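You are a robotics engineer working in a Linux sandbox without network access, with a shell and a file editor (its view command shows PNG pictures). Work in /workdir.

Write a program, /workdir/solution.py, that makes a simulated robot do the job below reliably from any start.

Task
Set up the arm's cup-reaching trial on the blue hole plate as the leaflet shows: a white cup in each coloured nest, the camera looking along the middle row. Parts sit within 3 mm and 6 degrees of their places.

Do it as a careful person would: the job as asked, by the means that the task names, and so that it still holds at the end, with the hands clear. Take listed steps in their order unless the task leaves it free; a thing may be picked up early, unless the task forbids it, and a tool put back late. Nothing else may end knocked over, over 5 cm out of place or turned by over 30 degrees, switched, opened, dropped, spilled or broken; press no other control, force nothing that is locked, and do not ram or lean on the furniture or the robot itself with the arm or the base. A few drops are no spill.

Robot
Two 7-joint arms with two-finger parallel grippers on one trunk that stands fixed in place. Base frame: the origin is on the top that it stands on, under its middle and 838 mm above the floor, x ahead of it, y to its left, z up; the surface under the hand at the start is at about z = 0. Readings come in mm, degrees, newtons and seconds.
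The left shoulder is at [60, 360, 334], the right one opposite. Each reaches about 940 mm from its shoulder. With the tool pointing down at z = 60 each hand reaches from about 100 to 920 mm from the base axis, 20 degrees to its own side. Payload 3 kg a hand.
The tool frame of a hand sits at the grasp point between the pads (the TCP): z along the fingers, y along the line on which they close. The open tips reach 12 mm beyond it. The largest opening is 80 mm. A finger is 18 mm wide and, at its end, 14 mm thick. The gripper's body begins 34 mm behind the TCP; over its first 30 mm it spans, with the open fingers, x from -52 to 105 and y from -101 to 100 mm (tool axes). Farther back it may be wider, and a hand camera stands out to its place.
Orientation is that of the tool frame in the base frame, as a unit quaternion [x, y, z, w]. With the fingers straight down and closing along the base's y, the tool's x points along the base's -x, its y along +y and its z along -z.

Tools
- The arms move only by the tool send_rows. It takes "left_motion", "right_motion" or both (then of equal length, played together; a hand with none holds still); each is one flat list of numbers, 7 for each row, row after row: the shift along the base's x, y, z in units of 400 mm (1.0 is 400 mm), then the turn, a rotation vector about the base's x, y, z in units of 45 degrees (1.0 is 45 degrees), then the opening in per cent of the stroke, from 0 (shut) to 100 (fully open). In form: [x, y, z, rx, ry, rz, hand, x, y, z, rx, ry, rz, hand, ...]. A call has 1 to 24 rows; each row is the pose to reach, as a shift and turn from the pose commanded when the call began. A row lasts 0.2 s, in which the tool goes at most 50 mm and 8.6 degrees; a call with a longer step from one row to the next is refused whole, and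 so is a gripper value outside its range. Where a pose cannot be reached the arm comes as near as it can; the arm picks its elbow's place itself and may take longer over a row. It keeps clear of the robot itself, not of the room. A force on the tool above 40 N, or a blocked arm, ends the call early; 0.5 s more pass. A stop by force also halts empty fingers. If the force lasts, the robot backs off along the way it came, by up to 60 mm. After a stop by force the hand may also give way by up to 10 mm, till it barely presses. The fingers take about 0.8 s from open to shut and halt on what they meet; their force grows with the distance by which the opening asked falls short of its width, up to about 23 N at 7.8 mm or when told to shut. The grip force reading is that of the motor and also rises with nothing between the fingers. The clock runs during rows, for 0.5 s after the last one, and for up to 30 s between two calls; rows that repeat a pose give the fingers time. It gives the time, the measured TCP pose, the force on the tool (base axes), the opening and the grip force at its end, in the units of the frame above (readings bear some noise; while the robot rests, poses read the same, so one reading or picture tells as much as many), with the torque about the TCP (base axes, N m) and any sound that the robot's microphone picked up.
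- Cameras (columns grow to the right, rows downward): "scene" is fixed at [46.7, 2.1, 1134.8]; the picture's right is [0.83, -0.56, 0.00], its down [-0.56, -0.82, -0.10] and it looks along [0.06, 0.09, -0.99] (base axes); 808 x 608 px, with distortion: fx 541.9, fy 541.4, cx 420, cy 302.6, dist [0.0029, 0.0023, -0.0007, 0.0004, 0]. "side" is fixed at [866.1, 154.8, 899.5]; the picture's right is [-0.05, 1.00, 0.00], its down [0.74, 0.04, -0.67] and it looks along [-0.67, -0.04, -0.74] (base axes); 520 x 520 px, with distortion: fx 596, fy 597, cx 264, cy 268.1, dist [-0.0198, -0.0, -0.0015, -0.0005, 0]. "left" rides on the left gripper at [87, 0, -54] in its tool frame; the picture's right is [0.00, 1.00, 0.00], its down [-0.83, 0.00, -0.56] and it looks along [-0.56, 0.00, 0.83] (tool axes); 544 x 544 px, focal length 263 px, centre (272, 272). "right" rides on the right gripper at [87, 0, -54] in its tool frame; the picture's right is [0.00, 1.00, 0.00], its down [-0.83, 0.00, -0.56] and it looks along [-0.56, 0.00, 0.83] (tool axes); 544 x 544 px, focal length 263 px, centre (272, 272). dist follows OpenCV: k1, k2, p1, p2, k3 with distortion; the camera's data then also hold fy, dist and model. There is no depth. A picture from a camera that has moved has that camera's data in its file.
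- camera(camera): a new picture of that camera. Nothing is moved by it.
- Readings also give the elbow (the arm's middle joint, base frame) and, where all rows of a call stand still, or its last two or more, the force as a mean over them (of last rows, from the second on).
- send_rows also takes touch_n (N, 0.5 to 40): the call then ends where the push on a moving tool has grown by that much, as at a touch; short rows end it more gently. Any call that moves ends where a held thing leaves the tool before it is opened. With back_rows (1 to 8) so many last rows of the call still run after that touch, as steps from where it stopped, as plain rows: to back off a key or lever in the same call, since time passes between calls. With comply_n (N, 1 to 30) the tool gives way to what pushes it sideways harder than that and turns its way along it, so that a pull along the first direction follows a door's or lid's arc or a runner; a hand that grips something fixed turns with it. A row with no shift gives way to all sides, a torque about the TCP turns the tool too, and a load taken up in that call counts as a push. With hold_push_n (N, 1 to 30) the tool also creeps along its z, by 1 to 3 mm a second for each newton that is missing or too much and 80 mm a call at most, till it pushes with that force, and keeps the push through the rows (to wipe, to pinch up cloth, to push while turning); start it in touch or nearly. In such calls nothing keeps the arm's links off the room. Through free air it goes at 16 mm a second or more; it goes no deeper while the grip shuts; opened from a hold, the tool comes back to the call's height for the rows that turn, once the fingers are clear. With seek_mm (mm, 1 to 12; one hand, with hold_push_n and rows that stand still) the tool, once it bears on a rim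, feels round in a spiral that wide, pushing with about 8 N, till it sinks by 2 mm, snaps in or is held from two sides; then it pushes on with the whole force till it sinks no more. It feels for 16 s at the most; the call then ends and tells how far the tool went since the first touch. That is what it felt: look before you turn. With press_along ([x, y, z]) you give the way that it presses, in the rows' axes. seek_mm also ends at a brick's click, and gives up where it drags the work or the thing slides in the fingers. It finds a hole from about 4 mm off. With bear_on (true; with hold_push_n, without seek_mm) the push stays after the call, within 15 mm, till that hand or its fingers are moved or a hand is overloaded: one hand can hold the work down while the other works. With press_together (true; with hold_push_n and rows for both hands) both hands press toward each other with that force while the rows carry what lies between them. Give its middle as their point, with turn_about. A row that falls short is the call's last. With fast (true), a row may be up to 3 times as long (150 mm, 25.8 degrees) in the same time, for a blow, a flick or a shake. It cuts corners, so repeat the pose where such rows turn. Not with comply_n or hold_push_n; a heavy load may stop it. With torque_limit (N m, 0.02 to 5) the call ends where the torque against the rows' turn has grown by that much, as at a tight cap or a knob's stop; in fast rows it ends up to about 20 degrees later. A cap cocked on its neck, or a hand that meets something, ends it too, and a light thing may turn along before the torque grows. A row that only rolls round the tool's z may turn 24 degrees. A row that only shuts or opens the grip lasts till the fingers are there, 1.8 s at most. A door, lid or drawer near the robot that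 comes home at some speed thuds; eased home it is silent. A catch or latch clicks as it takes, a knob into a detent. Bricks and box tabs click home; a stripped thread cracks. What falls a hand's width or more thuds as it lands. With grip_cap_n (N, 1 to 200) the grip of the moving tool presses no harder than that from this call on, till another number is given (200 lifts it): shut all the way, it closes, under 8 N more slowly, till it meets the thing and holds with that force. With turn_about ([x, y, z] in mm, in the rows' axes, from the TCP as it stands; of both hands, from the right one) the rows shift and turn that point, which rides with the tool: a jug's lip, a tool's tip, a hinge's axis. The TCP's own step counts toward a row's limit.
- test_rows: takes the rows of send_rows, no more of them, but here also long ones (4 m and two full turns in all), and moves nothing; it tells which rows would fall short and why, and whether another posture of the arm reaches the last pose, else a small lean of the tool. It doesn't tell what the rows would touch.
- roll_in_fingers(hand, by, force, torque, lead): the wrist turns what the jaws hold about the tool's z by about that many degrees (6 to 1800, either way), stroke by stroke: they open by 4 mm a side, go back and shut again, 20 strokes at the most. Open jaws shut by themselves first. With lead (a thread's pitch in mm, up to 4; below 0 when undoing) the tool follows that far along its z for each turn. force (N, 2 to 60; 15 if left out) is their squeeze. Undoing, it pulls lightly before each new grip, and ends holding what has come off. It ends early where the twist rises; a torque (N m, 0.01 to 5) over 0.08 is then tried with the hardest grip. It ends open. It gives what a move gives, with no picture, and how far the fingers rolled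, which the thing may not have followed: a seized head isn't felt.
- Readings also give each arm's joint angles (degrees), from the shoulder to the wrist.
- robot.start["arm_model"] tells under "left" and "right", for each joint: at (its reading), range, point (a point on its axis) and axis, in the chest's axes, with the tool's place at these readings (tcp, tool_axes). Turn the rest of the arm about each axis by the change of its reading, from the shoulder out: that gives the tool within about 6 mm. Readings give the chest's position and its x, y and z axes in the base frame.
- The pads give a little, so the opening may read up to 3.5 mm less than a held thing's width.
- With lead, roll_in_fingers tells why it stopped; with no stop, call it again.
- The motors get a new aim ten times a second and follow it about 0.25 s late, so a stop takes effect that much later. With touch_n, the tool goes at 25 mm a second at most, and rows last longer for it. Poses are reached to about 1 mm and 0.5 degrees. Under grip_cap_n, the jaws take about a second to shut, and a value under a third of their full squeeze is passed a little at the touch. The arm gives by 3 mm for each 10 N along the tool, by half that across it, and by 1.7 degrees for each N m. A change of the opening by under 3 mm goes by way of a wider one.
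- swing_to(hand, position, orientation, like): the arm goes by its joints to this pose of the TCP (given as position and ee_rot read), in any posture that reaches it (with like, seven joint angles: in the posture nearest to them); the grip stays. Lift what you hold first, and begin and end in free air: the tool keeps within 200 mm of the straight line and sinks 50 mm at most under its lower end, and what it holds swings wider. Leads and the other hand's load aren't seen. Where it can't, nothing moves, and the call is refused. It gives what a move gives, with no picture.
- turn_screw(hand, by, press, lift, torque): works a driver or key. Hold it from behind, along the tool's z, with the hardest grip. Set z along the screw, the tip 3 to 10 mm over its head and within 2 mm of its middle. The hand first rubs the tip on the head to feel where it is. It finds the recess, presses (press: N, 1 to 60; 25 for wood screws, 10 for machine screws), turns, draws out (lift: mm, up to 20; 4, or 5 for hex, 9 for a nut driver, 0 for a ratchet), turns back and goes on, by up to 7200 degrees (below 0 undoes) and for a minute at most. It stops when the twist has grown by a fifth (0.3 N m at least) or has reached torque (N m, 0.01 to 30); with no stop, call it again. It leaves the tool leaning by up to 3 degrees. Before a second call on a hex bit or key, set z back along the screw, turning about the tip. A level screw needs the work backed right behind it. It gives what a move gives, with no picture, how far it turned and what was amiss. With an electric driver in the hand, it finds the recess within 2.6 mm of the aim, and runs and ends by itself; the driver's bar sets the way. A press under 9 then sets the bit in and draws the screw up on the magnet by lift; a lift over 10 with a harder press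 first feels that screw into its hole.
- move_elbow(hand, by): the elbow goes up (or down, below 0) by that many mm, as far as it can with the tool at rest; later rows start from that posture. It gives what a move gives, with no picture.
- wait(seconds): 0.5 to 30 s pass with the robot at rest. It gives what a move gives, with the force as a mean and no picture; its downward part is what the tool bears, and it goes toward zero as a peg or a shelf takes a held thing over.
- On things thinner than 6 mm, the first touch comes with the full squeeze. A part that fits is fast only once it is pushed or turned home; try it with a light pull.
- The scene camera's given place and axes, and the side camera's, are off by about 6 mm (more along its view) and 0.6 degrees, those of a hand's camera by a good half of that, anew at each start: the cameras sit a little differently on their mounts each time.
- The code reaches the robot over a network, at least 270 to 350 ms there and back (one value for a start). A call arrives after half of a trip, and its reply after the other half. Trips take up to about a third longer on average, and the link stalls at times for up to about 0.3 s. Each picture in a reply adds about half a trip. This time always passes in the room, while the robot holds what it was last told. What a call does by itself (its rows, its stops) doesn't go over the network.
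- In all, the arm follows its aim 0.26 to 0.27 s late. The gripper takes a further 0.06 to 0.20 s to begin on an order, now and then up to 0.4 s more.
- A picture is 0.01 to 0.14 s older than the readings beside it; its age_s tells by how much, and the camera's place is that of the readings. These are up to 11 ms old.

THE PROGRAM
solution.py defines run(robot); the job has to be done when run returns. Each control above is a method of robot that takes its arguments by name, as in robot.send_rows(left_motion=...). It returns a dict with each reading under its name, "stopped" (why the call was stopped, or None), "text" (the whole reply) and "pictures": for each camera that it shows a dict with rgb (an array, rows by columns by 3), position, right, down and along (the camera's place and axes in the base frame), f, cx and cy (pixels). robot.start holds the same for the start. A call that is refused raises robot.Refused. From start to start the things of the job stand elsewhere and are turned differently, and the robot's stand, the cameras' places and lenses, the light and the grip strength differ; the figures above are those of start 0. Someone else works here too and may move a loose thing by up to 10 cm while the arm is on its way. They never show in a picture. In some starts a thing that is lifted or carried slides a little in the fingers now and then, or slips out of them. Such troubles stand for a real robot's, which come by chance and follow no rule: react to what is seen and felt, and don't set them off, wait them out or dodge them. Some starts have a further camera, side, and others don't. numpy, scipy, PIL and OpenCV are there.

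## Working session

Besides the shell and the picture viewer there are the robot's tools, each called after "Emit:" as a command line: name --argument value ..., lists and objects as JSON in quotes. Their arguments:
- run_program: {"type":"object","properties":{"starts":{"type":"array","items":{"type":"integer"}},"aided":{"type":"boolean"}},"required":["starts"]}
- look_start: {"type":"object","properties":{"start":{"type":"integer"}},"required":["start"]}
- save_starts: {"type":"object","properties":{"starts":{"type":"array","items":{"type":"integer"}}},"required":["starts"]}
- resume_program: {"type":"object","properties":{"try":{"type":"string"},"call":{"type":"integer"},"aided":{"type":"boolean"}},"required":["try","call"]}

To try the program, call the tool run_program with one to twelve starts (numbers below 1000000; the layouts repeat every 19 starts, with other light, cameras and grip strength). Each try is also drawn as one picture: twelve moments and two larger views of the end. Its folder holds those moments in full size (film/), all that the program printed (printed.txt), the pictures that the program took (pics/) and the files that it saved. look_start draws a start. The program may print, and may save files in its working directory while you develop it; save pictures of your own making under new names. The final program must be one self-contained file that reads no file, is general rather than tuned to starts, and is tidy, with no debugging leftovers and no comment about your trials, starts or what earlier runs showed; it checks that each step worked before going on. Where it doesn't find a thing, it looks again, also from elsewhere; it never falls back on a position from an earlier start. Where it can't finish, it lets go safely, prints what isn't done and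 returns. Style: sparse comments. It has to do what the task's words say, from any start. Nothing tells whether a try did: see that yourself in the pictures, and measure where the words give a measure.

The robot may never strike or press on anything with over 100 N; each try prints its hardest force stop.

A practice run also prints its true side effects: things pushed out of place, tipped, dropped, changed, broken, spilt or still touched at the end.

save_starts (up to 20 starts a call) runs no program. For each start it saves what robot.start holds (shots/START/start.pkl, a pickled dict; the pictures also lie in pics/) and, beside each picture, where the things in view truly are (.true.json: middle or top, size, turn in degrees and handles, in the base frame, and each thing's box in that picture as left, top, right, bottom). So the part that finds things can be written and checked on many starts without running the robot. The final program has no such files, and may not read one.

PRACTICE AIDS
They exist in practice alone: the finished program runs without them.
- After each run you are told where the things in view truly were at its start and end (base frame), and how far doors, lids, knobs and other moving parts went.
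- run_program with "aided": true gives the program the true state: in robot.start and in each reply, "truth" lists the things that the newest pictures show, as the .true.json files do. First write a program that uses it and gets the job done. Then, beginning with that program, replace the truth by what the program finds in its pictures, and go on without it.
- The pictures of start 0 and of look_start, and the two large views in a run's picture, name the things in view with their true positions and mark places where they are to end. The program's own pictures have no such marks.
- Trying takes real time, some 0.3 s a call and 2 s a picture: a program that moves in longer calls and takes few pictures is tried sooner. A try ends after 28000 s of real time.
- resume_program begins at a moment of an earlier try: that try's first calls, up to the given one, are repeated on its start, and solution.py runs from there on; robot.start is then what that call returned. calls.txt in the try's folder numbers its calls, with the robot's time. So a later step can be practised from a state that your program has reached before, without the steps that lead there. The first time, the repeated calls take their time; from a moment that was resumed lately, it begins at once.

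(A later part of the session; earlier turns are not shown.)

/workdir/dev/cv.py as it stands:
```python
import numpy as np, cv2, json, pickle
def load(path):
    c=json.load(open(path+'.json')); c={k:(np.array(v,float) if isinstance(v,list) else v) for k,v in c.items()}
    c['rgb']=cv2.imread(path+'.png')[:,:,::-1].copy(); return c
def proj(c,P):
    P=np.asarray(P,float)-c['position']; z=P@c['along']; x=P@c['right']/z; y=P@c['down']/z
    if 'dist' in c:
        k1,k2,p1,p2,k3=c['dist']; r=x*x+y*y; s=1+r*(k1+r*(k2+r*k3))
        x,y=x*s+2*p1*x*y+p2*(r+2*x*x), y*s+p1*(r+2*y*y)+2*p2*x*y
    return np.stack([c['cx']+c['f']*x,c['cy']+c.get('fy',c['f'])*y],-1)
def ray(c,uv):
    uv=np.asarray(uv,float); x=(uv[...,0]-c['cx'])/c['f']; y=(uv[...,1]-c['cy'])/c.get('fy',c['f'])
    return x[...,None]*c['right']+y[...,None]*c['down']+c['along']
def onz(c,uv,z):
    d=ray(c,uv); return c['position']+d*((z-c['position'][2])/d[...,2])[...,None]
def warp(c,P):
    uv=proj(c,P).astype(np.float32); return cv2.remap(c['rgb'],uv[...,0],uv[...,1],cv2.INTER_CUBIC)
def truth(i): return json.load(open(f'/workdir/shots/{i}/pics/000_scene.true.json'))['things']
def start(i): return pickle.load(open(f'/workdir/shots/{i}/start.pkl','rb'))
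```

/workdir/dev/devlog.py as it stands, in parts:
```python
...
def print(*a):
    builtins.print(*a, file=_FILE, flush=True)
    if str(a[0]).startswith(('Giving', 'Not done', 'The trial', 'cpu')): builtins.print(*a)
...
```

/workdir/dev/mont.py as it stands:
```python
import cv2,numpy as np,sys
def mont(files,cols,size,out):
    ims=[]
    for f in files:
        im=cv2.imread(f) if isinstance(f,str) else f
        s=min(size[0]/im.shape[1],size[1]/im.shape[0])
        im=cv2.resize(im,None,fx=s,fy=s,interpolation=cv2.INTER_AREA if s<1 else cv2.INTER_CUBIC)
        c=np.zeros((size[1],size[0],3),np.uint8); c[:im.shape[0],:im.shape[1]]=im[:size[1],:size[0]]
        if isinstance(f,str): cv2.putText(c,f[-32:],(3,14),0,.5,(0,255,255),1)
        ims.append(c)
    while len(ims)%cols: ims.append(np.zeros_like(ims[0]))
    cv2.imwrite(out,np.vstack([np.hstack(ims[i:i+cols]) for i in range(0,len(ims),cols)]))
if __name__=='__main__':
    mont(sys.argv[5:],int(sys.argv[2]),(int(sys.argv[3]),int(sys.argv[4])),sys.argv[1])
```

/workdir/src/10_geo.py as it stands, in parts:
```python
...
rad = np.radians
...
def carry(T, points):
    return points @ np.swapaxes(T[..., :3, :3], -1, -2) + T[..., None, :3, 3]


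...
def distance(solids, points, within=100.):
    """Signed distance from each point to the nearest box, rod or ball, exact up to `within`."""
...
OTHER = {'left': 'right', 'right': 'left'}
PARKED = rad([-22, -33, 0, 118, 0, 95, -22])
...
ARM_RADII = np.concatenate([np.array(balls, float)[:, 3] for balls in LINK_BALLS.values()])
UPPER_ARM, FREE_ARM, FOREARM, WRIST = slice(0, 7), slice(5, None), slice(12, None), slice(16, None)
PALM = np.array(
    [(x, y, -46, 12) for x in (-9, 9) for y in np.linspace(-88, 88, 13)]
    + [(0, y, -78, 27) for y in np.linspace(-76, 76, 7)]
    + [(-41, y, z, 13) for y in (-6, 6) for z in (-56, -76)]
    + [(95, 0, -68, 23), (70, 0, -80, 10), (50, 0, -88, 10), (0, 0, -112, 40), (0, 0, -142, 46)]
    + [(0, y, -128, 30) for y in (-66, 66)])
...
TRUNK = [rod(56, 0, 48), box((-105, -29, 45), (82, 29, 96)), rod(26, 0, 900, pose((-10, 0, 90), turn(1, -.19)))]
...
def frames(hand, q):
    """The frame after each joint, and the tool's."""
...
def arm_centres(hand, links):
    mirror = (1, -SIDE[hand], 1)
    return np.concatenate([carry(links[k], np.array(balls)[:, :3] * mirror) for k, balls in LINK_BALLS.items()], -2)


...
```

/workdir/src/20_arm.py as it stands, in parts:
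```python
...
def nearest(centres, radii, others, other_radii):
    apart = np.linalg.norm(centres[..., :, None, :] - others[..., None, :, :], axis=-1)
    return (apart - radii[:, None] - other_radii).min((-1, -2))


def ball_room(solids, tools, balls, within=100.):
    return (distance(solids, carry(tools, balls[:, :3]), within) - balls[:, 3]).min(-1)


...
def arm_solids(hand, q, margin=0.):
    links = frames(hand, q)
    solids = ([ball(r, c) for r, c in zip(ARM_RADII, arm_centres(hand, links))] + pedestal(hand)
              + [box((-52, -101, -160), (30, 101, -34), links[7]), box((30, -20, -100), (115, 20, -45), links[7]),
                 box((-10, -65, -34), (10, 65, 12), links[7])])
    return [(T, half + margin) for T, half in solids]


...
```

```bash
cd /workdir; cat src/70_job.py
```

```text
# ---------------------------------------------------------------- the job

SURVEY = {'right': [(355, -135, 180), (370, -270, 100), (265, -135, 60), (220, 45, 0)],
          'left': [(355, 90, 180), (400, 270, -150), (355, 440, -120), (265, 270, -90), (260, 150, -10)]}
MOST_MOVES = 45


class Stuck(Exception):
    """The job cannot be finished."""


def first(options):
    return next(filter(None, options), None)


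class Job:
    def __init__(self, robot):
        self.robot, self.world = robot, World()
        self.arms = {hand: Arm(robot, hand) for hand in SIDE}
        self.arm, self.rng = self.arms['right'], np.random.default_rng(0)
        self.grip = self.plan = self.source = self.trapped = None
        self.failures, self.moved, self.camera_views = [], [], []
        self.unsure = True

    # ---- getting about

    def obstacles(self, arm):
        other = self.arms[OTHER[arm.hand]]
        return self.world.solids() + arm_solids(other.hand, other.q, ARMS_APART)

    def rise(self, arm, height):
        """Lifts the tool straight up toward this height, as far as the arm goes freely."""
        path = raised(arm.tool, np.arange(15., height - arm.tool[2, 3] + 15, 15))
        if len(path):
            free = arm_room(arm.hand, follow(arm.hand, arm.q[None], path)[0], walls(self.world.plate) if self.world.plate is not None else []) > -12
            if free[0]:
                arm.slide(path[free.cumprod().sum() - 1], 25)

    def park(self, arm):
        if np.abs(arm.q - PARKED).max() > .1:
            arm.travel(PARKED, self.obstacles(arm))

    def use(self, hand):
        self.park(self.arms[OTHER[hand]])
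        self.arm = self.arms[hand]
        return self.arm

    # ---- looking

    def picture(self, arm):
        other, world = self.arms[OTHER[arm.hand]], self.world
        reply = self.robot.camera(camera=arm.hand)
        view = View(reply['pictures'][arm.hand], arm.hand, arm.width, world.mounts[arm.hand],
                    arm_solids(arm.hand, arm.q)[:12] + arm_solids(other.hand, other.q))
        if world.plate is not None:
            world.calibrate([view])
        self.camera_views = self.camera_views[-11:] + [view]
        DEV_LOG(self, arm, view, reply)  #DEV
        return view

    def sweep(self, round_number):
        """Takes pictures from all over the table; each later round takes them from other places."""
        views = []
        for hand in sorted(SIDE, key=lambda hand: hand != self.arm.hand):
            arm = self.use(hand)
            for x, y, yaw in SURVEY[hand]:
                solids = self.obstacles(arm)
                for doubt in (round_number > 0, 1, 1, 1):
                    shift = doubt * self.rng.uniform(-1, 1, 3) * (60, 60, 50)
                    low = 50 * doubt * (self.world.leaflet is not None)
                    T = pose((x + shift[0], y + shift[1], 302 - low), pointing_down(rad(yaw + shift[2]), rad(-17)))
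                    q = arm.best_posture(T, solids) if ball_room(solids, T, hand_balls(80)) > 15 else None
                    if q is not None:
                        break
                try:
                    if q is not None:
                        arm.travel(q, solids)
                        if arm.opening < 70:
                            arm.set_fingers(80)
                        views.append(self.picture(arm))
                except Trouble as trouble:
                    print(trouble)
        return views

    def survey(self):
        """Finds the plate, the leaflet's stand and every part."""
        world, world.views = self.world, []
        for round_number in range(4):
            world.views = world.views[-9:] + self.sweep(round_number)
            world.find_furniture()
            if world.plate is not None and world.leaflet is not None:
                world.search(DOUBTFUL - .02 * round_number)
                if not world.missing():
                    self.unsure = False
                    return
        raise Stuck('I cannot find ' + ('the plate' if world.plate is None else ', '.join(world.missing()) or 'the leaflet'))

    def check(self, name, least):
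        """Takes a close picture, to see that the parts in it are still there, and tells exactly where this one is."""
        view, world = self.picture(self.arm), self.world
        tracks = {other: world.track(other, view, other == name) for other in {name, *world.tops()}}
        for other, (T, score) in tracks.items():  #DEV
            if score is not None: print('   track', other, round(score, 2), gap(world.parts[other], T)[0].round(1), '<--' * (other == name))  #DEV
        gone = [other for other, (_, score) in tracks.items() if score is not None and score < (least if other == name else GONE)]
        if gone:
            self.camera_views = [view]
            for other in gone:
                world.lose(other)
            raise Trouble(f'not where expected: {", ".join(gone)}')
        return tracks[name][0]

    def check_lens(self):
        """Looks at the trial camera from in front of its lens, and notes where it points."""
        world, T = self.world, self.world.parts['camera']
        front = np.arctan2(T[1, 1], T[0, 1])
        yaws, pitches, backs = np.array(list(itertools.product(rad(np.arange(-60, 61, 15)), rad([0, 15, 30]), (60, 90)))).T
        tools = pose(spot(T, (0, 0, 55)), pointing_down(front + yaws, pitches)) @ pose(np.outer(-backs, UP))
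        for hand in (self.arm.hand, OTHER[self.arm.hand]):
            costs = hand_costs(tools, self.arms[hand].opening, world.solids()) + yaws ** 2 - 2 * pitches
            _, k, _ = best_station(hand, tools, costs, world.solids(), self.arms[hand].q, backed)
            if k is not None:
                arm = self.use(hand)
                arm.travel(arm.best_posture(tools[k], self.obstacles(arm)), self.obstacles(arm))
                seen = fit_lens(self.check('camera', GONE), self.camera_views[-1:], world.hiding('camera'))[0]
                world.parts['camera'] = pose(T[:3, 3], seen[:3, :3])
                print('   lens check', np.degrees(gap(self.world.plate, self.world.parts['camera'])[1]))  #DEV
                return

    # ---- taking and setting down

    def holding(self):
        return self.world.held is not None and abs(self.arm.width - self.plan.width + 1) < 5

    def keep_hold(self):
        if not self.holding():
            raise Trouble(f'the {self.world.held} slipped out')

    def take(self, name, plan):
        world, arm, self.plan = self.world, self.use(plan.hand), plan
        self.failures.append((plan.hand, world.parts[name] @ plan.hold))
        arm.travel(plan.entry, self.obstacles(arm))
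        arm.set_fingers(plan.opening)
        expected = world.parts[name]
        T = self.check(name, DOUBTFUL)
        T = world.parts[name] = fit_lens(T, self.camera_views, world.hiding(name), 25)[0] if name == 'camera' else T
        tool = aligned(expected, T[:3, 2], np.zeros(3))
        tool = pose(T[:3, 3], tool[:3, :3]) @ plan.hold
        if ball_room(lens_solids(name, T), tool, hand_balls(plan.width)) < 1:
            raise Trouble('the lens is in the way of the fingers')
        self.unsure = True
        arm.slide(tool, touch_n=4)
        if np.linalg.norm(gap(arm.tool, tool)[0]) > 5:
            arm.slide(backed(tool, STANDOFF))
            raise Trouble(f'the hand met something on its way to the {name}')
        arm.settle(tool, 1.8)
        arm.set_fingers(0, grip_cap_n=14 if SHAPES[name] is CUP else 200)
        world.held, self.source = name, world.parts.pop(name)
        self.grip = squared(np.linalg.inv(arm.tool) @ T, name == 'camera')
        if not self.holding():
            arm.set_fingers(plan.opening)
            arm.slide(backed(tool, STANDOFF))
            raise Trouble(f'the fingers did not close on the {name} as they should')
        balls = part_balls(name)
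        arm.load = np.c_[carry(self.grip, balls[:, :3]), balls[:, 3] + 1]
        if not arm.slide(raised(tool, LIFT), 10) or not self.holding():
            raise Trouble(f'the {name} did not come up')
        self.failures.pop()
        self.moved.append(name)
        self.trapped = None if name == self.trapped else self.trapped

    def hover(self, targets):
        """Carries the held part over the best of the targets, and returns that one."""
        arm, world = self.arm, self.world
        tools = targets @ np.linalg.inv(self.grip)
        costs = hand_costs(tools, self.plan.opening - 2, world.solids())
        if world.held == 'camera':
            costs += np.arccos(np.clip(targets[:, :3, 1] @ world.plate[:3, 1], -1, 1))
        costs += [sum(2 * np.exp(-3 * np.sum(gap(tool, other)[1] ** 2)) for _, other in self.failures) for tool in tools]
        _, k, q = best_station(arm.hand, tools, costs, world.solids(), arm.q, raised)
        if k is None:
            return None
        self.failures.append((arm.hand, tools[k]))
        arm.travel(q, self.obstacles(arm))
        self.failures.pop()
        self.keep_hold()
        grip = self.grip  #DEV
        self.grip = fit_in_hand(world.held, arm.tool, self.grip, self.picture(arm), world.hiding())
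        print('   in hand', *[round(f[1], 2) for f in DEV_FITS], gap(grip, self.grip)[0].round(1), np.degrees(gap(grip, self.grip)[1]).round(1))  #DEV
        return targets[k]

    def lower(self, target, socket):
        """Sets the held part down at the target, and tells how far short of it the part stays."""
        arm = self.arm
        tool = target @ np.linalg.inv(self.grip)
        over = raised(tool, (socket or 9 * (target[2, 3] > 30)) + 4)
        if arm.slide(over, touch_n=4):
            arm.settle(over, .8)
        self.keep_hold()
        arm.stay(11, hold_push_n=8 if socket else 4, press_along=[0, 0, -1])
        if socket and arm.tool[2, 3] - tool[2, 3] > 3:
            arm.stay(4, hold_push_n=12, seek_mm=4, press_along=[0, 0, -1])
        arm.aim = arm.tool
        self.keep_hold()
        print('   lowered', gap(tool, arm.tool)[0].round(1))  #DEV
        return arm.tool[2, 3] - tool[2, 3]

    def release(self):
        arm, world = self.arm, self.world
        name, T = world.held, arm.tool @ self.grip
        arm.set_fingers(self.plan.opening, grip_cap_n=200)
        world.held, arm.load, world.parts[name] = None, NO_LOAD, T
        self.camera_views = [] if name == 'camera' else self.camera_views
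        if not arm.slide(backed(arm.tool, STANDOFF), 14):
            raise Trouble(f'the hand met something as it left the {name}')

    def put(self, targets):
        """Puts the held part at one of the targets. False if it is still in the hand."""
        world, name = self.world, self.world.held
        for _ in range(3):
            target = self.hover(targets)
            if target is None:
                return False
            socket = SHAPES[name].peg * (tilt(target) < .1)
            miss = self.lower(target, socket)
            if miss < (9.5 if socket else 6):
                self.release()
                world.parts[name] = target
                found = self.check(name, GONE)
                world.parts[name] = target if socket and alike(SHAPES[name], target, found, 3.5, rad(5)) else found
                self.unsure = abs(miss) > 3.5
                return True
            self.failures.append((self.arm.hand, self.arm.tool))
            self.arm.slide(raised(self.arm.tool, 40), 10)
        return False

    def put_anywhere(self):
        world, name = self.world, self.world.held
        for targets in [standing_places(name, world), self.source[None]] + lying_places(name, world, self.source, True):
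            if len(targets) and self.put(targets):
                return
        raise Stuck(f'I find no place for the {name}')

    # ---- deciding

    def plan_for(self, name, targets, T=None, without=()):
        T = self.world.parts[name] if T is None else T
        if not len(targets):
            return NO_PLAN
        return plan_move(name, T, targets, self.world.solids(name, *without), {hand: arm.q for hand, arm in self.arms.items()}, self.failures)

    def way_aside(self, name):
        world, T = self.world, self.world.parts[name]
        choices = [standing_places(name, world)] + lying_places(name, world, T, True)[:8]
        for targets in choices + lying_places(name, world, T, True, 180)[:4 * (tilt(T) > rad(150))]:
            plan = self.plan_for(name, targets)
            if plan.hand:
                return name, plan, targets

    def way_home(self, name, step):
        """The next move that brings the part nearer to its place: straight there, or to where it is better to grasp."""
        world, seat = self.world, self.world.seat(step)

        def straight(T):
            best = self.plan_for(name, seat[None], T) if name == 'camera' else NO_PLAN, seat[None]
            on_seat = np.linalg.norm(gap(seat, T)[0]) < 5
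            if not best[0].hand or best[0].cost > 5 and not on_seat:
                plan = self.plan_for(name, seat @ SPINS, T)
                if plan.cost + 1.5 < best[0].cost:
                    best = plan, seat @ SPINS
            return best

        T = world.parts[name]
        best = straight(T)
        bar = best[0].cost - 2
        for targets in lying_places(name, world, T, False) if tilt(T) > rad(45) else []:
            if bar < 7.5:
                break
            onward = straight(targets[0])[0].cost
            plan = self.plan_for(name, targets) if onward < bar else NO_PLAN
            if plan.hand:
                best, bar = (plan, targets), onward - .5
        return (name, *best) if best[0].hand else None

    def neighbours(self, name, among, points, reach):
        middles = {other: spot(self.world.parts[other], SHAPES[other].middle) for other in among if other != name}
        apart = {other: min(np.hypot(*(middle - point)[:2]) for point in points) for other, middle in middles.items()}
        return sorted((other for other in apart if apart[other] < reach), key=apart.get)

    def in_the_way(self, name, step):
        """A loose part that blocks this step's place, or that the step would shut in."""
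        world, seat = self.world, self.world.seat(step)
        for other in self.neighbours(name, world.unplaced(), [seat[:3, 3]], 110):
            T, solids = world.parts[other], world.solids(name, other)
            if ball_room(part_solids(other, T), raised(seat, np.arange(0, 100, 8)), part_balls(name)).min() < 2.5:
                return other
            if not can_lift(other, T, solids + part_solids(name, seat)) and can_lift(other, T, solids):
                return other

    def part_for(self, step):
        names = [name for name in self.world.unplaced() if name.startswith(STEPS[step][0])]
        if not names:
            raise Stuck(f'the {STEPS[step][0]} is out of place under another part')
        return min(names, key=lambda name: np.linalg.norm(gap(self.world.parts[name], self.world.seat(step))[0]))

    def dig_out(self, name):
        """For a part that no hand gets at: takes the top off a stack that hems it in, even one that is finished."""
        world, T = self.world, self.world.parts[name]
        tops = self.neighbours(name, world.tops(), [spot(T, SHAPES[name].middle)], 170)
        tops.sort(key=lambda top: (not can_lift(name, T, world.solids(name, *world.stack(top))), top not in world.unplaced()))
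        self.trapped = name
        return first(self.way_aside(top) for top in tops)

    def make_room(self, name, step):
        """Moves the loose part that is most in the way, or this one itself, into the open; they take turns."""
        world, seat = self.world, self.world.seat(step)
        near = self.neighbours(name, world.unplaced(), [world.parts[name][:3, 3], seat[:3, 3]], 170)
        near.sort(key=lambda other: self.plan_for(name, seat @ SPINS, without=[other]).cost)
        return first(self.way_aside(other) for other in sorted(near[:1] + [name] + near[1:], key=self.moved.count))

    def next_move(self, steps):
        if self.trapped in self.world.unplaced():
            name = self.trapped
            move = self.way_aside(name) or self.dig_out(name)
        else:
            step = steps[0]
            name = self.part_for(step)
            other = self.in_the_way(name, step)
            for twin in steps[1:]:
                if other == STEPS[twin][0] and name.endswith('nest') and other.endswith('nest'):
                    step, name = twin, other
                    other = self.in_the_way(name, step)
            move = (other and (self.way_aside(other) or self.dig_out(other))
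                    or self.way_home(name, step) or self.make_room(name, step) or self.dig_out(name))
        if not move:
            raise Stuck(f'I find no way to grasp the {name}')
        return move

    def steps_left(self):
        return [step for step in range(len(STEPS)) if self.world.plate is None or not self.world.occupant(step)]

    def recover(self):
        """After trouble: keeps what is still held, and draws the hand up out of the parts."""
        arm, world = self.arm, self.world
        if world.held and not self.holding():
            world.held, arm.load, self.unsure = None, NO_LOAD, True
            arm.set_fingers(self.plan.opening, grip_cap_n=200)
        self.unsure |= bool(world.missing())
        self.rise(arm, 200 + 60 * bool(world.held))

    def build(self):
        for arm in self.arms.values():
            self.rise(arm, 330)
            if arm.tool[0, 3] > 520:
                arm.slide(pose((500, arm.tool[1, 3], 350), arm.tool[:3, :3]))
        inspected, targets = False, ()
        for _ in range(MOST_MOVES):
            try:
                if not self.world.held:
                    if self.unsure or not (self.steps_left() or inspected):
                        self.survey()
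                        inspected = True
                    if not self.steps_left():
                        return
                    name, plan, targets = self.next_move(self.steps_left())
                    print('MOVE', name, plan.hand, round(plan.cost, 1), 'to', targets[0, :3, 3].round(), len(targets), 'hold', plan.hold[:3, 3].round(), np.degrees(np.arccos(np.clip(-plan.hold[2, 2], -1, 1))).round(), 'open', plan.opening)  #DEV
                    inspected = False
                    self.take(name, plan)
                name = self.world.held
                if not self.put(targets):
                    self.put_anywhere()
                if name == 'camera' and tilt(self.world.parts[name]) < .1:
                    self.check_lens()
            except Trouble as trouble:
                print(trouble)
                self.recover()
        raise Stuck('too many moves went wrong')

    def let_go(self):
        """Sets down whatever is still held, and takes both hands out of the way."""
        for action in (self.put_anywhere, self.set_down_here):
            with contextlib.suppress(Trouble, Stuck):
                if self.holding():
                    action()
        for arm in sorted(self.arms.values(), key=lambda arm: arm is not self.arm):
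            with contextlib.suppress(Trouble):
                self.rise(arm, 220)
                self.park(arm)

    def set_down_here(self):
        self.arm.slide(raised(self.arm.tool, -self.arm.tool[2, 3]), touch_n=3)
        self.release()


def squared(grip, keep_heading):
    """A part's pose in the tool's frame, once the pads have centred it between them."""
    pivot = np.array([0, 0, -grip[:3, 3] @ grip[:3, 2]])
    grip = aligned(grip, grip[:3, 2] * (1, 0, 1), pivot)
    grip[1, 3] = 0
    return grip if keep_heading else grip @ spin(2, -np.arctan2(grip[1, 0], grip[1, 1]))


def run(robot):
    job = Job(robot)
    try:
        job.build()
    except (Stuck, Trouble) as reason:
        print(f'Giving up: {reason}.')
        print('Not done:', ', '.join(STEPS[step][0] for step in job.steps_left()) or 'the last check')
    else:
        print('The trial is set up.')
    finally:
        job.let_go()
        DEV_SAVE(job)  #DEV
```

```bash
cd /workdir; cat dev/build.sh dev/drophook.py dev/devlog.py; cat dev/s2.sh; cat dev/data.py; ls runs; grep -h -B3 -A2 REFUSED runs/017*/log.txt | cut -c1-260 | head -70
```

```text
#!/bin/bash
# build.sh dev|drop|final
cd /workdir
case $1 in
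final) cat src/*.py | grep -v '#DEV$' > solution.py;;
drop) cat src/*.py dev/devlog.py dev/drophook.py > solution.py;;
*) cat src/*.py dev/devlog.py > solution.py;;
esac
python3 -c "import ast;ast.parse(open('/workdir/solution.py').read())" && wc -l solution.py

# practice only: let go of the part at a random point of its first carry
_DROP, _dropped, _take, _swing, _JOB = np.random.default_rng(), collections.Counter(), Job.take, Arm.swing, []
DROP_P = {'post': .25, 'mast': .3, 'nest': .45, 'camera': .6, 'cup': .6}
def take(self, name, plan):
    _take(self, name, plan)
    p = [v for k, v in DROP_P.items() if k in name][0]
    _JOB[:] = [self] if not _dropped[name] and _DROP.random() < p and sum(_dropped.values()) < 6 else []
    _dropped[name] += bool(_JOB)
def travel(self, goal, solids, _travel=Arm.travel):
    if _JOB and len(self.load):
        job = _JOB.pop(); chain = [self.q] + (self.route(goal, solids) or [goal]); u = _DROP.random() * (len(chain) - 1); k = int(u)
        for q in chain[1:k + 1] + [chain[k] + (u - k) * (chain[k + 1] - chain[k])]: self.swing(q)
        print('DROP', job.world.held, 'from', (self.tool @ job.grip)[:3, 3].round())
        self.opening = min(80, self.width + 16); self.send(pose(_DROP.uniform(-12, 12, 3) * (1, 1, 0)) @ self.aim, [.3, .7, 1])
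        raise Trouble('dropped on purpose')
    _travel(self, goal, solids)
Job.take, Arm.travel = take, travel
MOST_MOVES = 70

import builtins, pickle, time
np.set_printoptions(suppress=True, precision=2, linewidth=200)
_LOG, _FILE, _SWINGS = [], open('log.txt', 'w'), []
def print(*a):
    builtins.print(*a, file=_FILE, flush=True)
    if str(a[0]).startswith(('Giving', 'Not done', 'The trial', 'cpu')): builtins.print(*a)
def DEV_LOG(job, arm, view, reply):
    w = job.world
    _LOG.append(dict(hand=arm.hand, q=arm.q, tool=arm.tool, width=arm.width, other_q=job.arms[OTHER[arm.hand]].q, mount=w.mounts[arm.hand], plate=w.plate,
                     leaflet=w.leaflet, parts=dict(w.parts), held=w.held, grip=job.grip, t=arm.t, truth=reply.get('truth')))
    print('   picture', len(_LOG) - 1, None if w.plate is None else w.plate[:3, 3].round(2), w.mounts[arm.hand][:3, 3].round(1))
def DEV_SAVE(job):
    pickle.dump(_LOG, open('log.pkl', 'wb')); print('cpu', round(time.process_time()))
#!/bin/bash
# very short account: moves and troubles
for d in /workdir/runs/$1; do echo "== $(basename $d)"; python3 - $d <<'PY'
import sys,re
out='';pic=0
for l in open(sys.argv[1]+'/log.txt'):
    l=l.rstrip()
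    if l.startswith('   picture'): pic=int(l.split()[1])
    if l.startswith('MOVE'):
        m=re.match(r'MOVE (.*) (left|right) (\S+) to \[(.*?)\] (\d+) hold \[.*\] (\S+)',l); out+=f" | {m[1].replace(' ','')[:9]} {m[2][0]}{m[3]}>{','.join(x.rstrip('.') for x in m[4].split())} p{float(m[6]):.0f}"
    elif 'lowered' in l:
        z=float(l.split()[-1].strip('[]') or l.split()[-2]); out+=f' L{z}' if abs(z)>2.5 else ''
    elif 'lens check' in l: out+=' lens'+l.strip(' ]').split()[-1]
    elif 'seek' in l: out+=' SEEK'
    elif l.startswith('found') and out: out+=' {'+re.sub(r'\s+',' ',re.sub(r'\.\d\b|\.(?=[ \]])','',l[6:]))+f' #{pic}}}'
    elif l.startswith(('dropped','cpu')): pass
    elif not l.startswith((' ','found','again')): out+='\n  ! '+l[:90]+f' #{pic}'
o=[]
for x in out.split('\n'):
    if x not in o[-4:]: o.append(x)
print('\n'.join(o))
PY
done
import sys,glob,pickle,json,time,os; sys.path.insert(0,'/workdir/dev')
import numpy as np, cv2
from cv import load, truth
from mont import mont
np.set_printoptions(suppress=True,precision=2,linewidth=190)
for f in sorted(glob.glob('/workdir/src/*.py')): exec(compile(open(f).read(),f,'exec'))
def survey_dir(i): return f'/workdir/data/{i}'
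def fake_arm(h,q):
    a=Arm.__new__(Arm); a.hand=h; a.q=q; return a
def survey(i):
    d=survey_dir(i); L=pickle.load(open(d+'/log.pkl','rb'))
    fs=sorted(f[:-4] for f in glob.glob(d+'/pics/*.png') if ('left' in f or 'right' in f) and '/000_' not in f)
    V=[]
    for f,l in zip(fs,L):
        p=load(f); o='left' if l[0]=='right' else 'right'
        v=View(p,l[0],l[3],np.eye(4),arm_solids(l[0],l[1])[:12]+arm_solids(o,l[4])); v.rgb=p['rgb']; V.append(v)
    return V
def world(i):
    W=World()
    W.views=survey(i)
    W.find_furniture(); return W
def calibrated(i):
    W=world(i); return W.views,W.plate,W.mounts
class Run:
    def __init__(self,name):
        self.d=glob.glob(f'/workdir/runs/{name}')[0]; self.L=pickle.load(open(self.d+'/log.pkl','rb'))
        self.fs=sorted(f[:-4] for f in glob.glob(self.d+'/pics/*.png') if ('left' in f[-10:] or 'right' in f[-10:]) and '/000_' not in f)
    def view(self,k,mount=None):
        l=self.L[k]; p=load(self.fs[k]); h=l['hand']
        v=View(p,h,l['width'],l['mount'] if mount is None else mount,arm_solids(h,l['q'])[:12]+arm_solids(OTHER[h],l['other_q'])); v.rgb=p['rgb']; return v
    def world(self,k,views=()):
        l=self.L[k]; W=World(); W.plate,W.leaflet,W.parts,W.held=l['plate'],l['leaflet'],dict(l['parts']),l['held']
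        for m in self.L[:k:-1]+self.L[:k+1]:
            if m['plate'] is not None: W.mounts[m['hand']]=m['mount']
        W.views=[self.view(j,W.mounts[self.L[j]['hand']]) for j in views]
        return W
def draw(v,shape,T,size=260,gamma=.8,marks=True):
    uv=v.project(spot(T,shape.middle)[None])[0]; d=np.linalg.norm(v.place[:3,3]-spot(T,shape.middle)); r=max(shape.length/2+12,42)*263/d*1.25; s=size/2/r
    A=np.array([[s,0,size/2-s*uv[0]],[0,s,size/2-s*uv[1]]]); im=cv2.warpAffine(v.rgb[:,:,::-1].copy(),A,(size,size),flags=cv2.INTER_CUBIC); im=np.uint8(255*(im/255.)**gamma)
    p,w,q,_=shape.outline(spot(np.linalg.inv(T),v.place[:3,3]))
    for x in (v.project(carry(T,p))@A[:,:2].T+A[:,2]) if marks else []: cv2.circle(im,tuple(np.int32(x*8)),8,(255,0,255),-1,cv2.LINE_AA,3)
    return im
NAMES={'tall post':'tall post','medium post':'medium post','short post':'short post','camera mast':'mast','green cup nest':'green nest','yellow cup nest':'yellow nest','red cup nest':'red nest','white trial camera':'camera','white trial cup':'cup 1'}
def true_of(l,name,near):
    c=[t for t in (l['truth'] or []) if SHAPES.get(NAMES.get(t['name'])) is SHAPES[name]]
    return min(c,key=lambda t:np.linalg.norm(np.array(t['centre'])-near)) if c else None
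def mid(name,T): return spot(T,SHAPES[name].middle+((0,-3.3,0) if name=='camera' else 0))
002_start10
003_start0
004_start0
005_start0
006_start0
007_start0
008_start0
008_start1
008_start2
009_start10
009_start11
009_start12
009_start13
009_start14
009_start3
009_start4
009_start5
009_start6
009_start7
009_start8
009_start9
010_start15
010_start16
010_start17
010_start18
011_start0
011_start1
011_start2
011_start3
011_start4
011_start5
011_start6
011_start7
011_start8
011_start9
012_start10
012_start11
012_start12
012_start13
012_start14
012_start15
012_start16
012_start17
012_start18
013_start1
013_start2
014_start2
014_start9
015_start0
015_start16
015_start3
015_start4
015_start7
015_start9
016_start0
016_start1
016_start10
016_start11
016_start5
016_start6
016_start8
017_start12
017_start13
017_start14
017_start15
017_start17
017_start18
x016_start12
  1439s left rows touch at [228.2 347.3  36.8] off [0.1 0.2 0.1] 0.2 w 65.7 F [0.5, 0.6, 0.0] 
  1441s left rows grip_ at [228.  347.3  37. ] off [-0.1  0.2  0.3] 0.1 w 51.0 F [0.5, 0.3, -0.3] 
  1443s left rows  at [228.7 347.4  96.5] off [ 0.6  0.3 -0.2] 0.2 w 51.0 F [0.8, 0.1, -1.2] 
REFUSED [  68.   17.  -75.  162. -146.  -28.  -40.] [ 57.  10. -33. 147. -73.   4. -22.]
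the left arm refused a move: it found no way there; nothing moved
  1445s left rows  at [227.9 348.  111.5] off [-0.8  0.6  0. ] 0.0 w 51.0 F [0.5, -0.4, -0.5] 
REFUSED [  77.   15.  -84.  162. -151.  -30.  -34.] [102.  15. -77. 141. -84.   3.  32.]
the left arm refused a move: it found no way there; nothing moved
  1450s left swing  at [533.6 -98.4 357. ] off [-0.4  0.2 -0.1] 0.1 w 51.0 F [-0.2, -0.2, -0.2] 
REFUSED [  74.   14.  -44.  118.  -80.  -18. -112.] [  52.   15.    5.  117.   -2.   58. -182.]
the left arm refused a move: it found no way there; nothing moved
REFUSED [  74.   14.  -44.  118.  -80.  -18. -112.] [ 45.   8.  11. 132.   8.  32. -41.]
the left arm refused a move: it found no way there; nothing moved
REFUSED [  74.   14.  -44.  118.  -80.  -18. -112.] [ 76.   8. -19. 133.  -4.  31.  31.]
the left arm refused a move: it found no way there; nothing moved
REFUSED [  74.   14.  -44.  118.  -80.  -18. -112.] [  47.   12.    8.  123.   10.   49. -118.]
the left arm refused a move: it found no way there; nothing moved
REFUSED [  74.   14.  -44.  118.  -80.  -18. -112.] [  31.   17.   27.  117.  -12.   58. -189.]
the left arm refused a move: it found no way there; nothing moved
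REFUSED [  74.   14.  -44.  118.  -80.  -18. -112.] [ 46.   9.   9. 129.  12.  38. -75.]
the left arm refused a move: it found no way there; nothing moved
REFUSED [  74.   14.  -44.  118.  -80.  -18. -112.] [  47.   14.    8.  119.    6.   55. -144.]
the left arm refused a move: it found no way there; nothing moved
  1462s left swing  at [365.3 -99.6 200.6] off [ 0.1  0.6 -0.4] 0.2 w 51.0 F [-0.5, 0.8, -0.1] 
--
  1060s left rows grip_ at [ 86.2 134.7  21.9] off [-0.5  0.8  0.6] 0.2 w 45.3 F [0.7, 0.1, 0.5] 
  1062s left rows  at [ 87.  134.2  81.6] off [0.3 0.3 0.3] 0.2 w 45.3 F [0.0, -0.7, -1.1] 
  1066s left swing  at [332.6 -28.4 233.9] off [ 0.1  0.3 -0.3] 0.4 w 45.3 F [0.6, 0.4, -0.5] 
REFUSED [  96.    6.  -58.  136. -116.  -25.   33.] [ 64.  41.   7.  98. -21.  40.  85.]
the left arm refused a move: it found no way there; nothing moved
  1068s left rows  at [332.2 -28.  263.8] off [-0.4  0.4 -0.1] 0.2 w 45.3 F [0.0, 0.8, -0.5] 
REFUSED [ 102.    2.  -62.  131. -134.  -26.   53.] [ 64.  41.   7.  98. -21.  40.  85.]
the left arm refused a move: it found no way there; nothing moved
REFUSED [ 102.    2.  -62.  131. -134.  -26.   53.] [ 64.  41.   7.  98. -21.  40.  85.]
the left arm refused a move: it found no way there; nothing moved
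REFUSED [ 102.    2.  -62.  131. -134.  -26.   53.] [ 64.  41.   7.  98. -21.  40.  85.]
the left arm refused a move: it found no way there; nothing moved
REFUSED [ 102.    2.  -62.  131. -134.  -26.   53.] [ 64.  41.   7.  98. -21.  40.  85.]
the left arm refused a move: it found no way there; nothing moved
REFUSED [ 102.    2.  -62.  131. -134.  -26.   53.] [ 64.  41.   7.  98. -21.  40.  85.]
the left arm refused a move: it found no way there; nothing moved
REFUSED [ 102.    2.  -62.  131. -134.  -26.   53.] [ 64.  41.   7.  98. -21.  40.  85.]
the left arm refused a move: it found no way there; nothing moved
REFUSED [ 102.    2.  -62.  131. -134.  -26.   53.] [ 64.  41.   7.  98. -21.  40.  85.]
the left arm refused a move: it found no way there; nothing moved
REFUSED [ 102.    2.  -62.  131. -134.  -26.   53.] [ 64.  41.   7.  98. -21.  40.  85.]
the left arm refused a move: it found no way there; nothing moved
REFUSED [ 102.    2.  -62.  131. -134.  -26.   53.] [ 64.  41.   7.  98. -21.  40.  85.]
the left arm refused a move: it found no way there; nothing moved
REFUSED [ 102.    2.  -62.  131. -134.  -26.   53.] [ 64.  41.   7.  98. -21.  40.  85.]
the left arm refused a move: it found no way there; nothing moved
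REFUSED [ 102.    2.  -62.  131. -134.  -26.   53.] [ 64.  41.   7.  98. -21.  40.  85.]
the left arm refused a move: it found no way there; nothing moved
REFUSED [ 102.    2.  -62.  131. -134.  -26.   53.] [ 64.  41.   7.  98. -21.  40.  85.]
the left arm refused a move: it found no way there; nothing moved
REFUSED [ 102.    2.  -62.  131. -134.  -26.   53.] [ 64.  41.   7.  98. -21.  40.  85.]
the left arm refused a move: it found no way there; nothing moved
REFUSED [ 102.    2.  -62.  131. -134.  -26.   53.] [ 64.  41.   7.  98. -21.  40.  85.]
the left arm refused a move: it found no way there; nothing moved
REFUSED [ 102.    2.  -62.  131. -134.  -26.   53.] [ 64.  41.   7.  98. -21.  40.  85.]
the left arm refused a move: it found no way there; nothing moved
REFUSED [ 102.    2.  -62.  131. -134.  -26.   53.] [ 64.  41.   7.  98. -21.  40.  85.]
the left arm refused a move: it found no way there; nothing moved
REFUSED [ 102.    2.  -62.  131. -134.  -26.   53.] [ 64.  41.   7.  98. -21.  40.  85.]
the left arm refused a move: it found no way there; nothing moved
REFUSED [ 102.    2.  -62.  131. -134.  -26.   53.] [ 64.  41.   7.  98. -21.  40.  85.]
the left arm refused a move: it found no way there; nothing moved
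REFUSED [ 102.    2.  -62.  131. -134.  -26.   53.] [ 64.  41.   7.  98. -21.  40.  85.]
the left arm refused a move: it found no way there; nothing moved
REFUSED [ 102.    2.  -62.  131. -134.  -26.   53.] [ 64.  41.   7.  98. -21.  40.  85.]
```

```bash
cd /workdir; cat dev/sim.py; cat dev/drops.sh; cat dev/ed.py
```

```text
"""planner-level simulation: perfect perception, kinematic robot.  sim.py layouts... | sim.py drop seed n"""
from data import *
from mock import Mock
import builtins
G=globals(); import data
VERB=[0]
def quiet(*a):
    s=' '.join(map(str,a))
    if VERB[0]>1 or (VERB[0] and not s.startswith('  ')): builtins.print(s)
    elif not s.startswith(('  ','MOVE','The trial')): NOTES.append(s)
data.print=quiet; NOTES=[]
data.DEV_SAVE=lambda j:None
data.fit_in_hand=lambda name,tool,grip,view,solids:grip
data.fit_lens=lambda T,*a:(T,1.)
class Sim(Job):
    def picture(s,arm): return None
    def survey(s):
        s.sweep(0); s.unsure=False
        if s.world.plate is None: s.world.plate,s.world.leaflet,s.world.parts=s.truth
    def check(s,name,least): return s.world.parts[name]
    def holding(s): return s.world.held is not None
    def lower(s,target,socket):
        s.arm.slide(target@np.linalg.inv(s.grip)); s.moves.append(f"{s.world.held[0]+s.world.held.split()[-1][0]}:{s.arm.hand[0]}{s.plan.cost:.1f}"+('' if any(np.linalg.norm(gap(target,x)[0])<1 for x in s.world.seats(s.world.held)) else f'*{np.degrees(tilt(target)):.0f}')); return 0.
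def simulate(i,change=None,quick=False):
    r=Mock(data.__dict__,i); j=Sim(r); j.moves=[]; j.truth=list(pickle.load(open(f'/workdir/dev/w{i}.pkl','rb'))); j.truth[0][2,3]=0; NOTES.clear()
    if change: change(j)
    t0=time.time()
    if quick:
        j.sweep=lambda n:[]
        for h,a in j.arms.items(): r.q[h]=PARKED.copy()
        r.start=r.reply(); j.arms={h:Arm(r,h) for h in SIDE}; j.arm=j.arms['right']; j.rise=lambda *a:None
    try: j.build(); res='ok'
    except (Stuck,Trouble) as e: res='STUCK '+str(e)
    j.let_go()
    print(i,res,f'{r.t:.0f}s cpu {time.time()-t0:.0f}',' '.join(j.moves),NOTES,flush=True); return j
def fallen(name,lean,rng):
    """everything else done (or, for parts with later steps, those left where they were); this part lies somewhere"""
    def change(j):
        W=World(); W.plate,W.leaflet,W.parts=j.truth; sh=SHAPES[name]; cups=iter(['cup 1','cup 2','cup 3'])
        order=[next(cups) if k=='cup' else k for k,_ in STEPS]; me=order.index(name)
        for k,n in enumerate(order[:me]): W.parts[n]=W.seat(k)
        h=dict(sh.rests)[lean]
        for _ in range(999):
            p=W.plate@pose((rng.uniform(-220,180),rng.uniform(-330,380),0))
            T=pose(p[:3,3]+h*UP,turn(2,rng.uniform(0,7))@turn(1,rad(lean))@turn(2,rng.uniform(0,7)))@pose(-sh.middle)
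            B=part_balls(name)[:,:3]; T=raised(T,-carry(T,B)[:,2].min())
            if np.all(np.abs(spot(np.linalg.inv(W.plate),p[:3,3])[:2])<(60,115)): T=raised(T,18.)
            if distance(W.hiding(name),carry(T,B)).min()>-.5: break
        W.parts[name]=T; print(name,lean,spot(T,sh.middle).round(),end=' ')
        j.steps_left=lambda:[k for k in Job.steps_left(j) if k<=me]
    return change
if __name__=='__main__':
    a=sys.argv[1:]
    if a[0]=='-v': VERB[0]=1; a=a[1:]
    if a[0]=='drop':
        for seed in range(int(a[3]),int(a[4])):
            rng=np.random.default_rng(seed); simulate(seed%19,fallen(a[1],int(a[2]),rng),True)
    else:
        for i in map(int,a): simulate(i)
#!/bin/bash
cd /workdir/dev; export OMP_NUM_THREADS=1 OPENBLAS_NUM_THREADS=1
a=$1; b=$2
for c in "green nest:180" "red nest:90" "yellow nest:34" "cup 2:81" "cup 3:180" "tall post:90" "short post:90" "mast:90" "camera:59" "camera:78" "camera:93" "medium post:180"; do python3 sim.py drop "${c%:*}" ${c#*:} $a $b; done
def sub(f,a,b,n=1):
    import glob; f=glob.glob(f'/workdir/src/{f}*.py')[0]
    s=open(f).read(); assert s.count(a)>=1,(f,a); assert n==0 or s.count(a)==1,('many',a); open(f,'w').write(s.replace(a,b))
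```

```bash
cd /workdir/dev; export OMP_NUM_THREADS=1 OPENBLAS_NUM_THREADS=1; cat > v5.py <<'E'
from data import *
import re
def feats(h,q):
    links=frames(h,q); c=arm_centres(h,links); palm=carry(links[7],PALM[:,:3])
    return dict(fore=nearest(palm[:-3],PALM[:-3,3],c[12:16],ARM_RADII[12:16]),fore2=nearest(palm[-4:],PALM[-4:,3],c[12:16],ARM_RADII[12:16]),upper=nearest(palm,PALM[:,3],c[UPPER_ARM],ARM_RADII[UPPER_ARM]),
      wr=nearest(c[WRIST],ARM_RADII[WRIST],c[UPPER_ARM],ARM_RADII[UPPER_ARM]),trunk=(distance(TRUNK,c,400)-ARM_RADII).min(),htrunk=ball_room(TRUNK,links[7],PALM,400),
      other=(distance(arm_solids(OTHER[h],PARKED),np.vstack([c,palm]),400)-np.r_[ARM_RADII,PALM[:,3]]).min())
for q in ([102,2,-62,131,-134,-26,53],[96,6,-58,136,-116,-25,33],[74,14,-44,118,-80,-18,-112],[68,17,-75,162,-146,-28,-40],[77,15,-84,162,-151,-30,-34]):
    print(q,{k:round(float(v)) for k,v in feats('left',rad(q)).items()})
rows=[]
for d in glob.glob('/workdir/runs/01[4-7]*/log.pkl'):
    for l in pickle.load(open(d,'rb')):
        f=feats(l['hand'],l['q']); rows.append([*np.degrees(l['q']),*f.values()])
rows=np.array(rows); print(list(f)); print(len(rows))
for k in (5,7,8): print(k); print(rows[np.argsort(rows[:,k])[:8]].round())
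E
python3 v5.py; grep -h REFUSED ../runs/01[4-7]*/log.txt | sort | uniq -c | sort -rn | head -20
```

```text
[102, 2, -62, 131, -134, -26, 53] {'fore': 124, 'fore2': 92, 'upper': 214, 'wr': 211, 'trunk': 239, 'htrunk': 230, 'other': 269}
[96, 6, -58, 136, -116, -25, 33] {'fore': 125, 'fore2': 93, 'upper': 225, 'wr': 175, 'trunk': 223, 'htrunk': 209, 'other': 265}
[74, 14, -44, 118, -80, -18, -112] {'fore': 131, 'fore2': 100, 'upper': 377, 'wr': 265, 'trunk': 222, 'htrunk': 354, 'other': 296}
[68, 17, -75, 162, -146, -28, -40] {'fore': 122, 'fore2': 90, 'upper': 61, 'wr': 43, 'trunk': 251, 'htrunk': 266, 'other': 338}
[77, 15, -84, 162, -151, -30, -34] {'fore': 120, 'fore2': 88, 'upper': 45, 'wr': 33, 'trunk': 259, 'htrunk': 270, 'other': 338}
['fore', 'fore2', 'upper', 'wr', 'trunk', 'htrunk', 'other']
1560
5
[[  70.   18.  -77.  160. -146.  -30.  -39.  120.   88.   63.   50.  253.  273.  338.]
 [ 117.   16.  -46.  152. -149.  -27.  -10.  123.   91.  121.  117.  110.   39.  253.]
 [  81.   26.  -23.  147.   39.  -16.  -31.  133.  101.  318.  237.  134.  215.  220.]
 [ -98.   34.   84.  157.  132.  -16. -163.  133.  102.  104.   74.  266.  354.  338.]
 [  78.   24.  -22.  147.   38.  -15.  -31.  134.  102.  320.  238.  145.  222.  225.]
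 [ -88.   31.   79.  153.  140.  -15. -166.  134.  103.  120.   86.  278.  353.  338.]
 [  76.   27.  -23.  142.   35.  -12.  -30.  136.  105.  350.  263.  153.  251.  229.]
 [  68.    9.    3.  161.   24.  -11.  -13.  137.  106.  282.  176.   65.   76.  216.]]
7
[[  42.   57.   13.   56.   19.  122.   33.   69.  103.  327.  345.  229.  354.  200.]
 [  42.   40.   13.   81.   22.  112.   32.   83.  110.  331.  341.  229.  321.  176.]
 [  60.   46.   -0.   88.    0.  109.   -0.   98.  113.  310.  326.  169.  181.  124.]
 [  61.   31.   -1.  108.    0.  101.   -1.  109.  118.  302.  308.  175.  143.  121.]
 [  24.   42.   59.  132.  -65.  120. -182.  115.  101.  221.  193.   39.   61.  110.]
 [   6.   28.   69.  143.  -67.  115. -192.  117.   97.  171.  132.   84.  133.  135.]
 [ -28.  -72.   50.  170.   32.   86.  -64.  117.   89.   51.   79.   72.  306.  325.]
 [  43.   66.   17.   51.   10.  118. -152.  118.  106.  369.  342.  230.  331.  237.]]
8
[[  70.   18.  -77.  160. -146.  -30.  -39.  120.   88.   63.   50.  253.  273.  338.]
 [ -28.  -72.   50.  170.   32.   86.  -64.  117.   89.   51.   79.   72.  306.  325.]
 [ 117.   16.  -46.  152. -149.  -27.  -10.  123.   91.  121.  117.  110.   39.  253.]
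 [ -23.  -72.   62.  156.   49.   99.  -30.  118.   94.   56.  145.   30.  225.  267.]
 [ -35.  -64.   68.  147.   48.   93.  -36.  120.   94.  109.  193.   32.  259.  253.]
 [  17.  -60.   18.  168.    0.   78.  -65.  126.   95.   66.  106.  196.  297.  338.]
 [  22.  -58.   13.  168.   -4.   78.  -60.  126.   95.   73.  107.  209.  298.  338.]
 [  17.  -60.   18.  168.    0.   78.  -65.  127.   95.   66.  105.  196.  298.  338.]]
     50 REFUSED [ 102.    2.  -62.  131. -134.  -26.   53.] [ 64.  41.   7.  98. -21.  40.  85.]
      1 REFUSED [67. 50.  6. 65. -4. 71. 54.] [69. 54.  4. 67. -3. 64. 54.]
      1 REFUSED [62. 38. 10. 99. -9. 44. 10.] [ 62.  38.  11.  99. -10.  44.  11.]
      1 REFUSED [134.  26. -54. 132.   1.  42. 104.] [133.  27. -53. 130.   2.  43. 104.]
      1 REFUSED [119.  22. -40. 125.  22.  40.  95.] [120.  24. -41. 123.  23.  41.  94.]
      1 REFUSED [110.  44. -52.  98.  43.  56. 102.] [113.  47. -55.  98.  46.  58. 101.]
      1 REFUSED [107.  48. -51.  92.  42.  61. 102.] [110.  50. -54.  93.  44.  62. 101.]
      1 REFUSED [101.  56. -52.  69.  43.  74.  96.] [102.  56. -52.  70.  43.  73.  96.]
      1 REFUSED [ 96.  43. -36.  89.  29.  58.  98.] [ 98.  44. -37.  89.  30.  57.  99.]
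      1 REFUSED [ 93.  26. -25. 114.  16.  43.  96.] [ 94.  26. -25. 114.  16.  43.  96.]
      1 REFUSED [ 87.  19.  -2. 132.   1.  29. -49.] [ 88.  20.  -3. 130.   2.  30. -49.]
      1 REFUSED [ 84.  21.  -4. 128.   2.  31. -60.] [ 83.  22.  -1. 126.   1.  32. -59.]
      1 REFUSED [ 84.  21.  -2. 128.   1.  31.  17.] [ 85.  22.  -3. 126.   2.  32.  16.]
      1 REFUSED [ 83.  20.  -2. 130.   1.  30.  52.] [ 85.  21.  -3. 129.   2.  31.  51.]
      1 REFUSED [ 74.  19.   3. 116.   7.  66.  86.] [ 77.  20.   0. 114.   8.  67.  86.]
      1 REFUSED [ 73.  16.   7. 125.  -1.  44. -27.] [ 74.  17.   6. 123.  -1.  45. -26.]
      1 REFUSED [ 69.  34.   1. 102.  -7.  50. -61.] [ 72.  35.  -1. 101.  -5.  51. -61.]
      1 REFUSED [ 63.  26.  12. 103. -29.  69. -30.] [ 69.  32.   5. 103. -28.  63. -29.]
      1 REFUSED [ 60.  31.  13. 104.  -9.  46.   7.] [ 63.  31.  10. 104.  -7.  46.   6.]
      1 REFUSED [ 59.  33.  15. 108. -12.  44. -56.] [ 61.  33.  13. 107. -11.  44. -56.]
```

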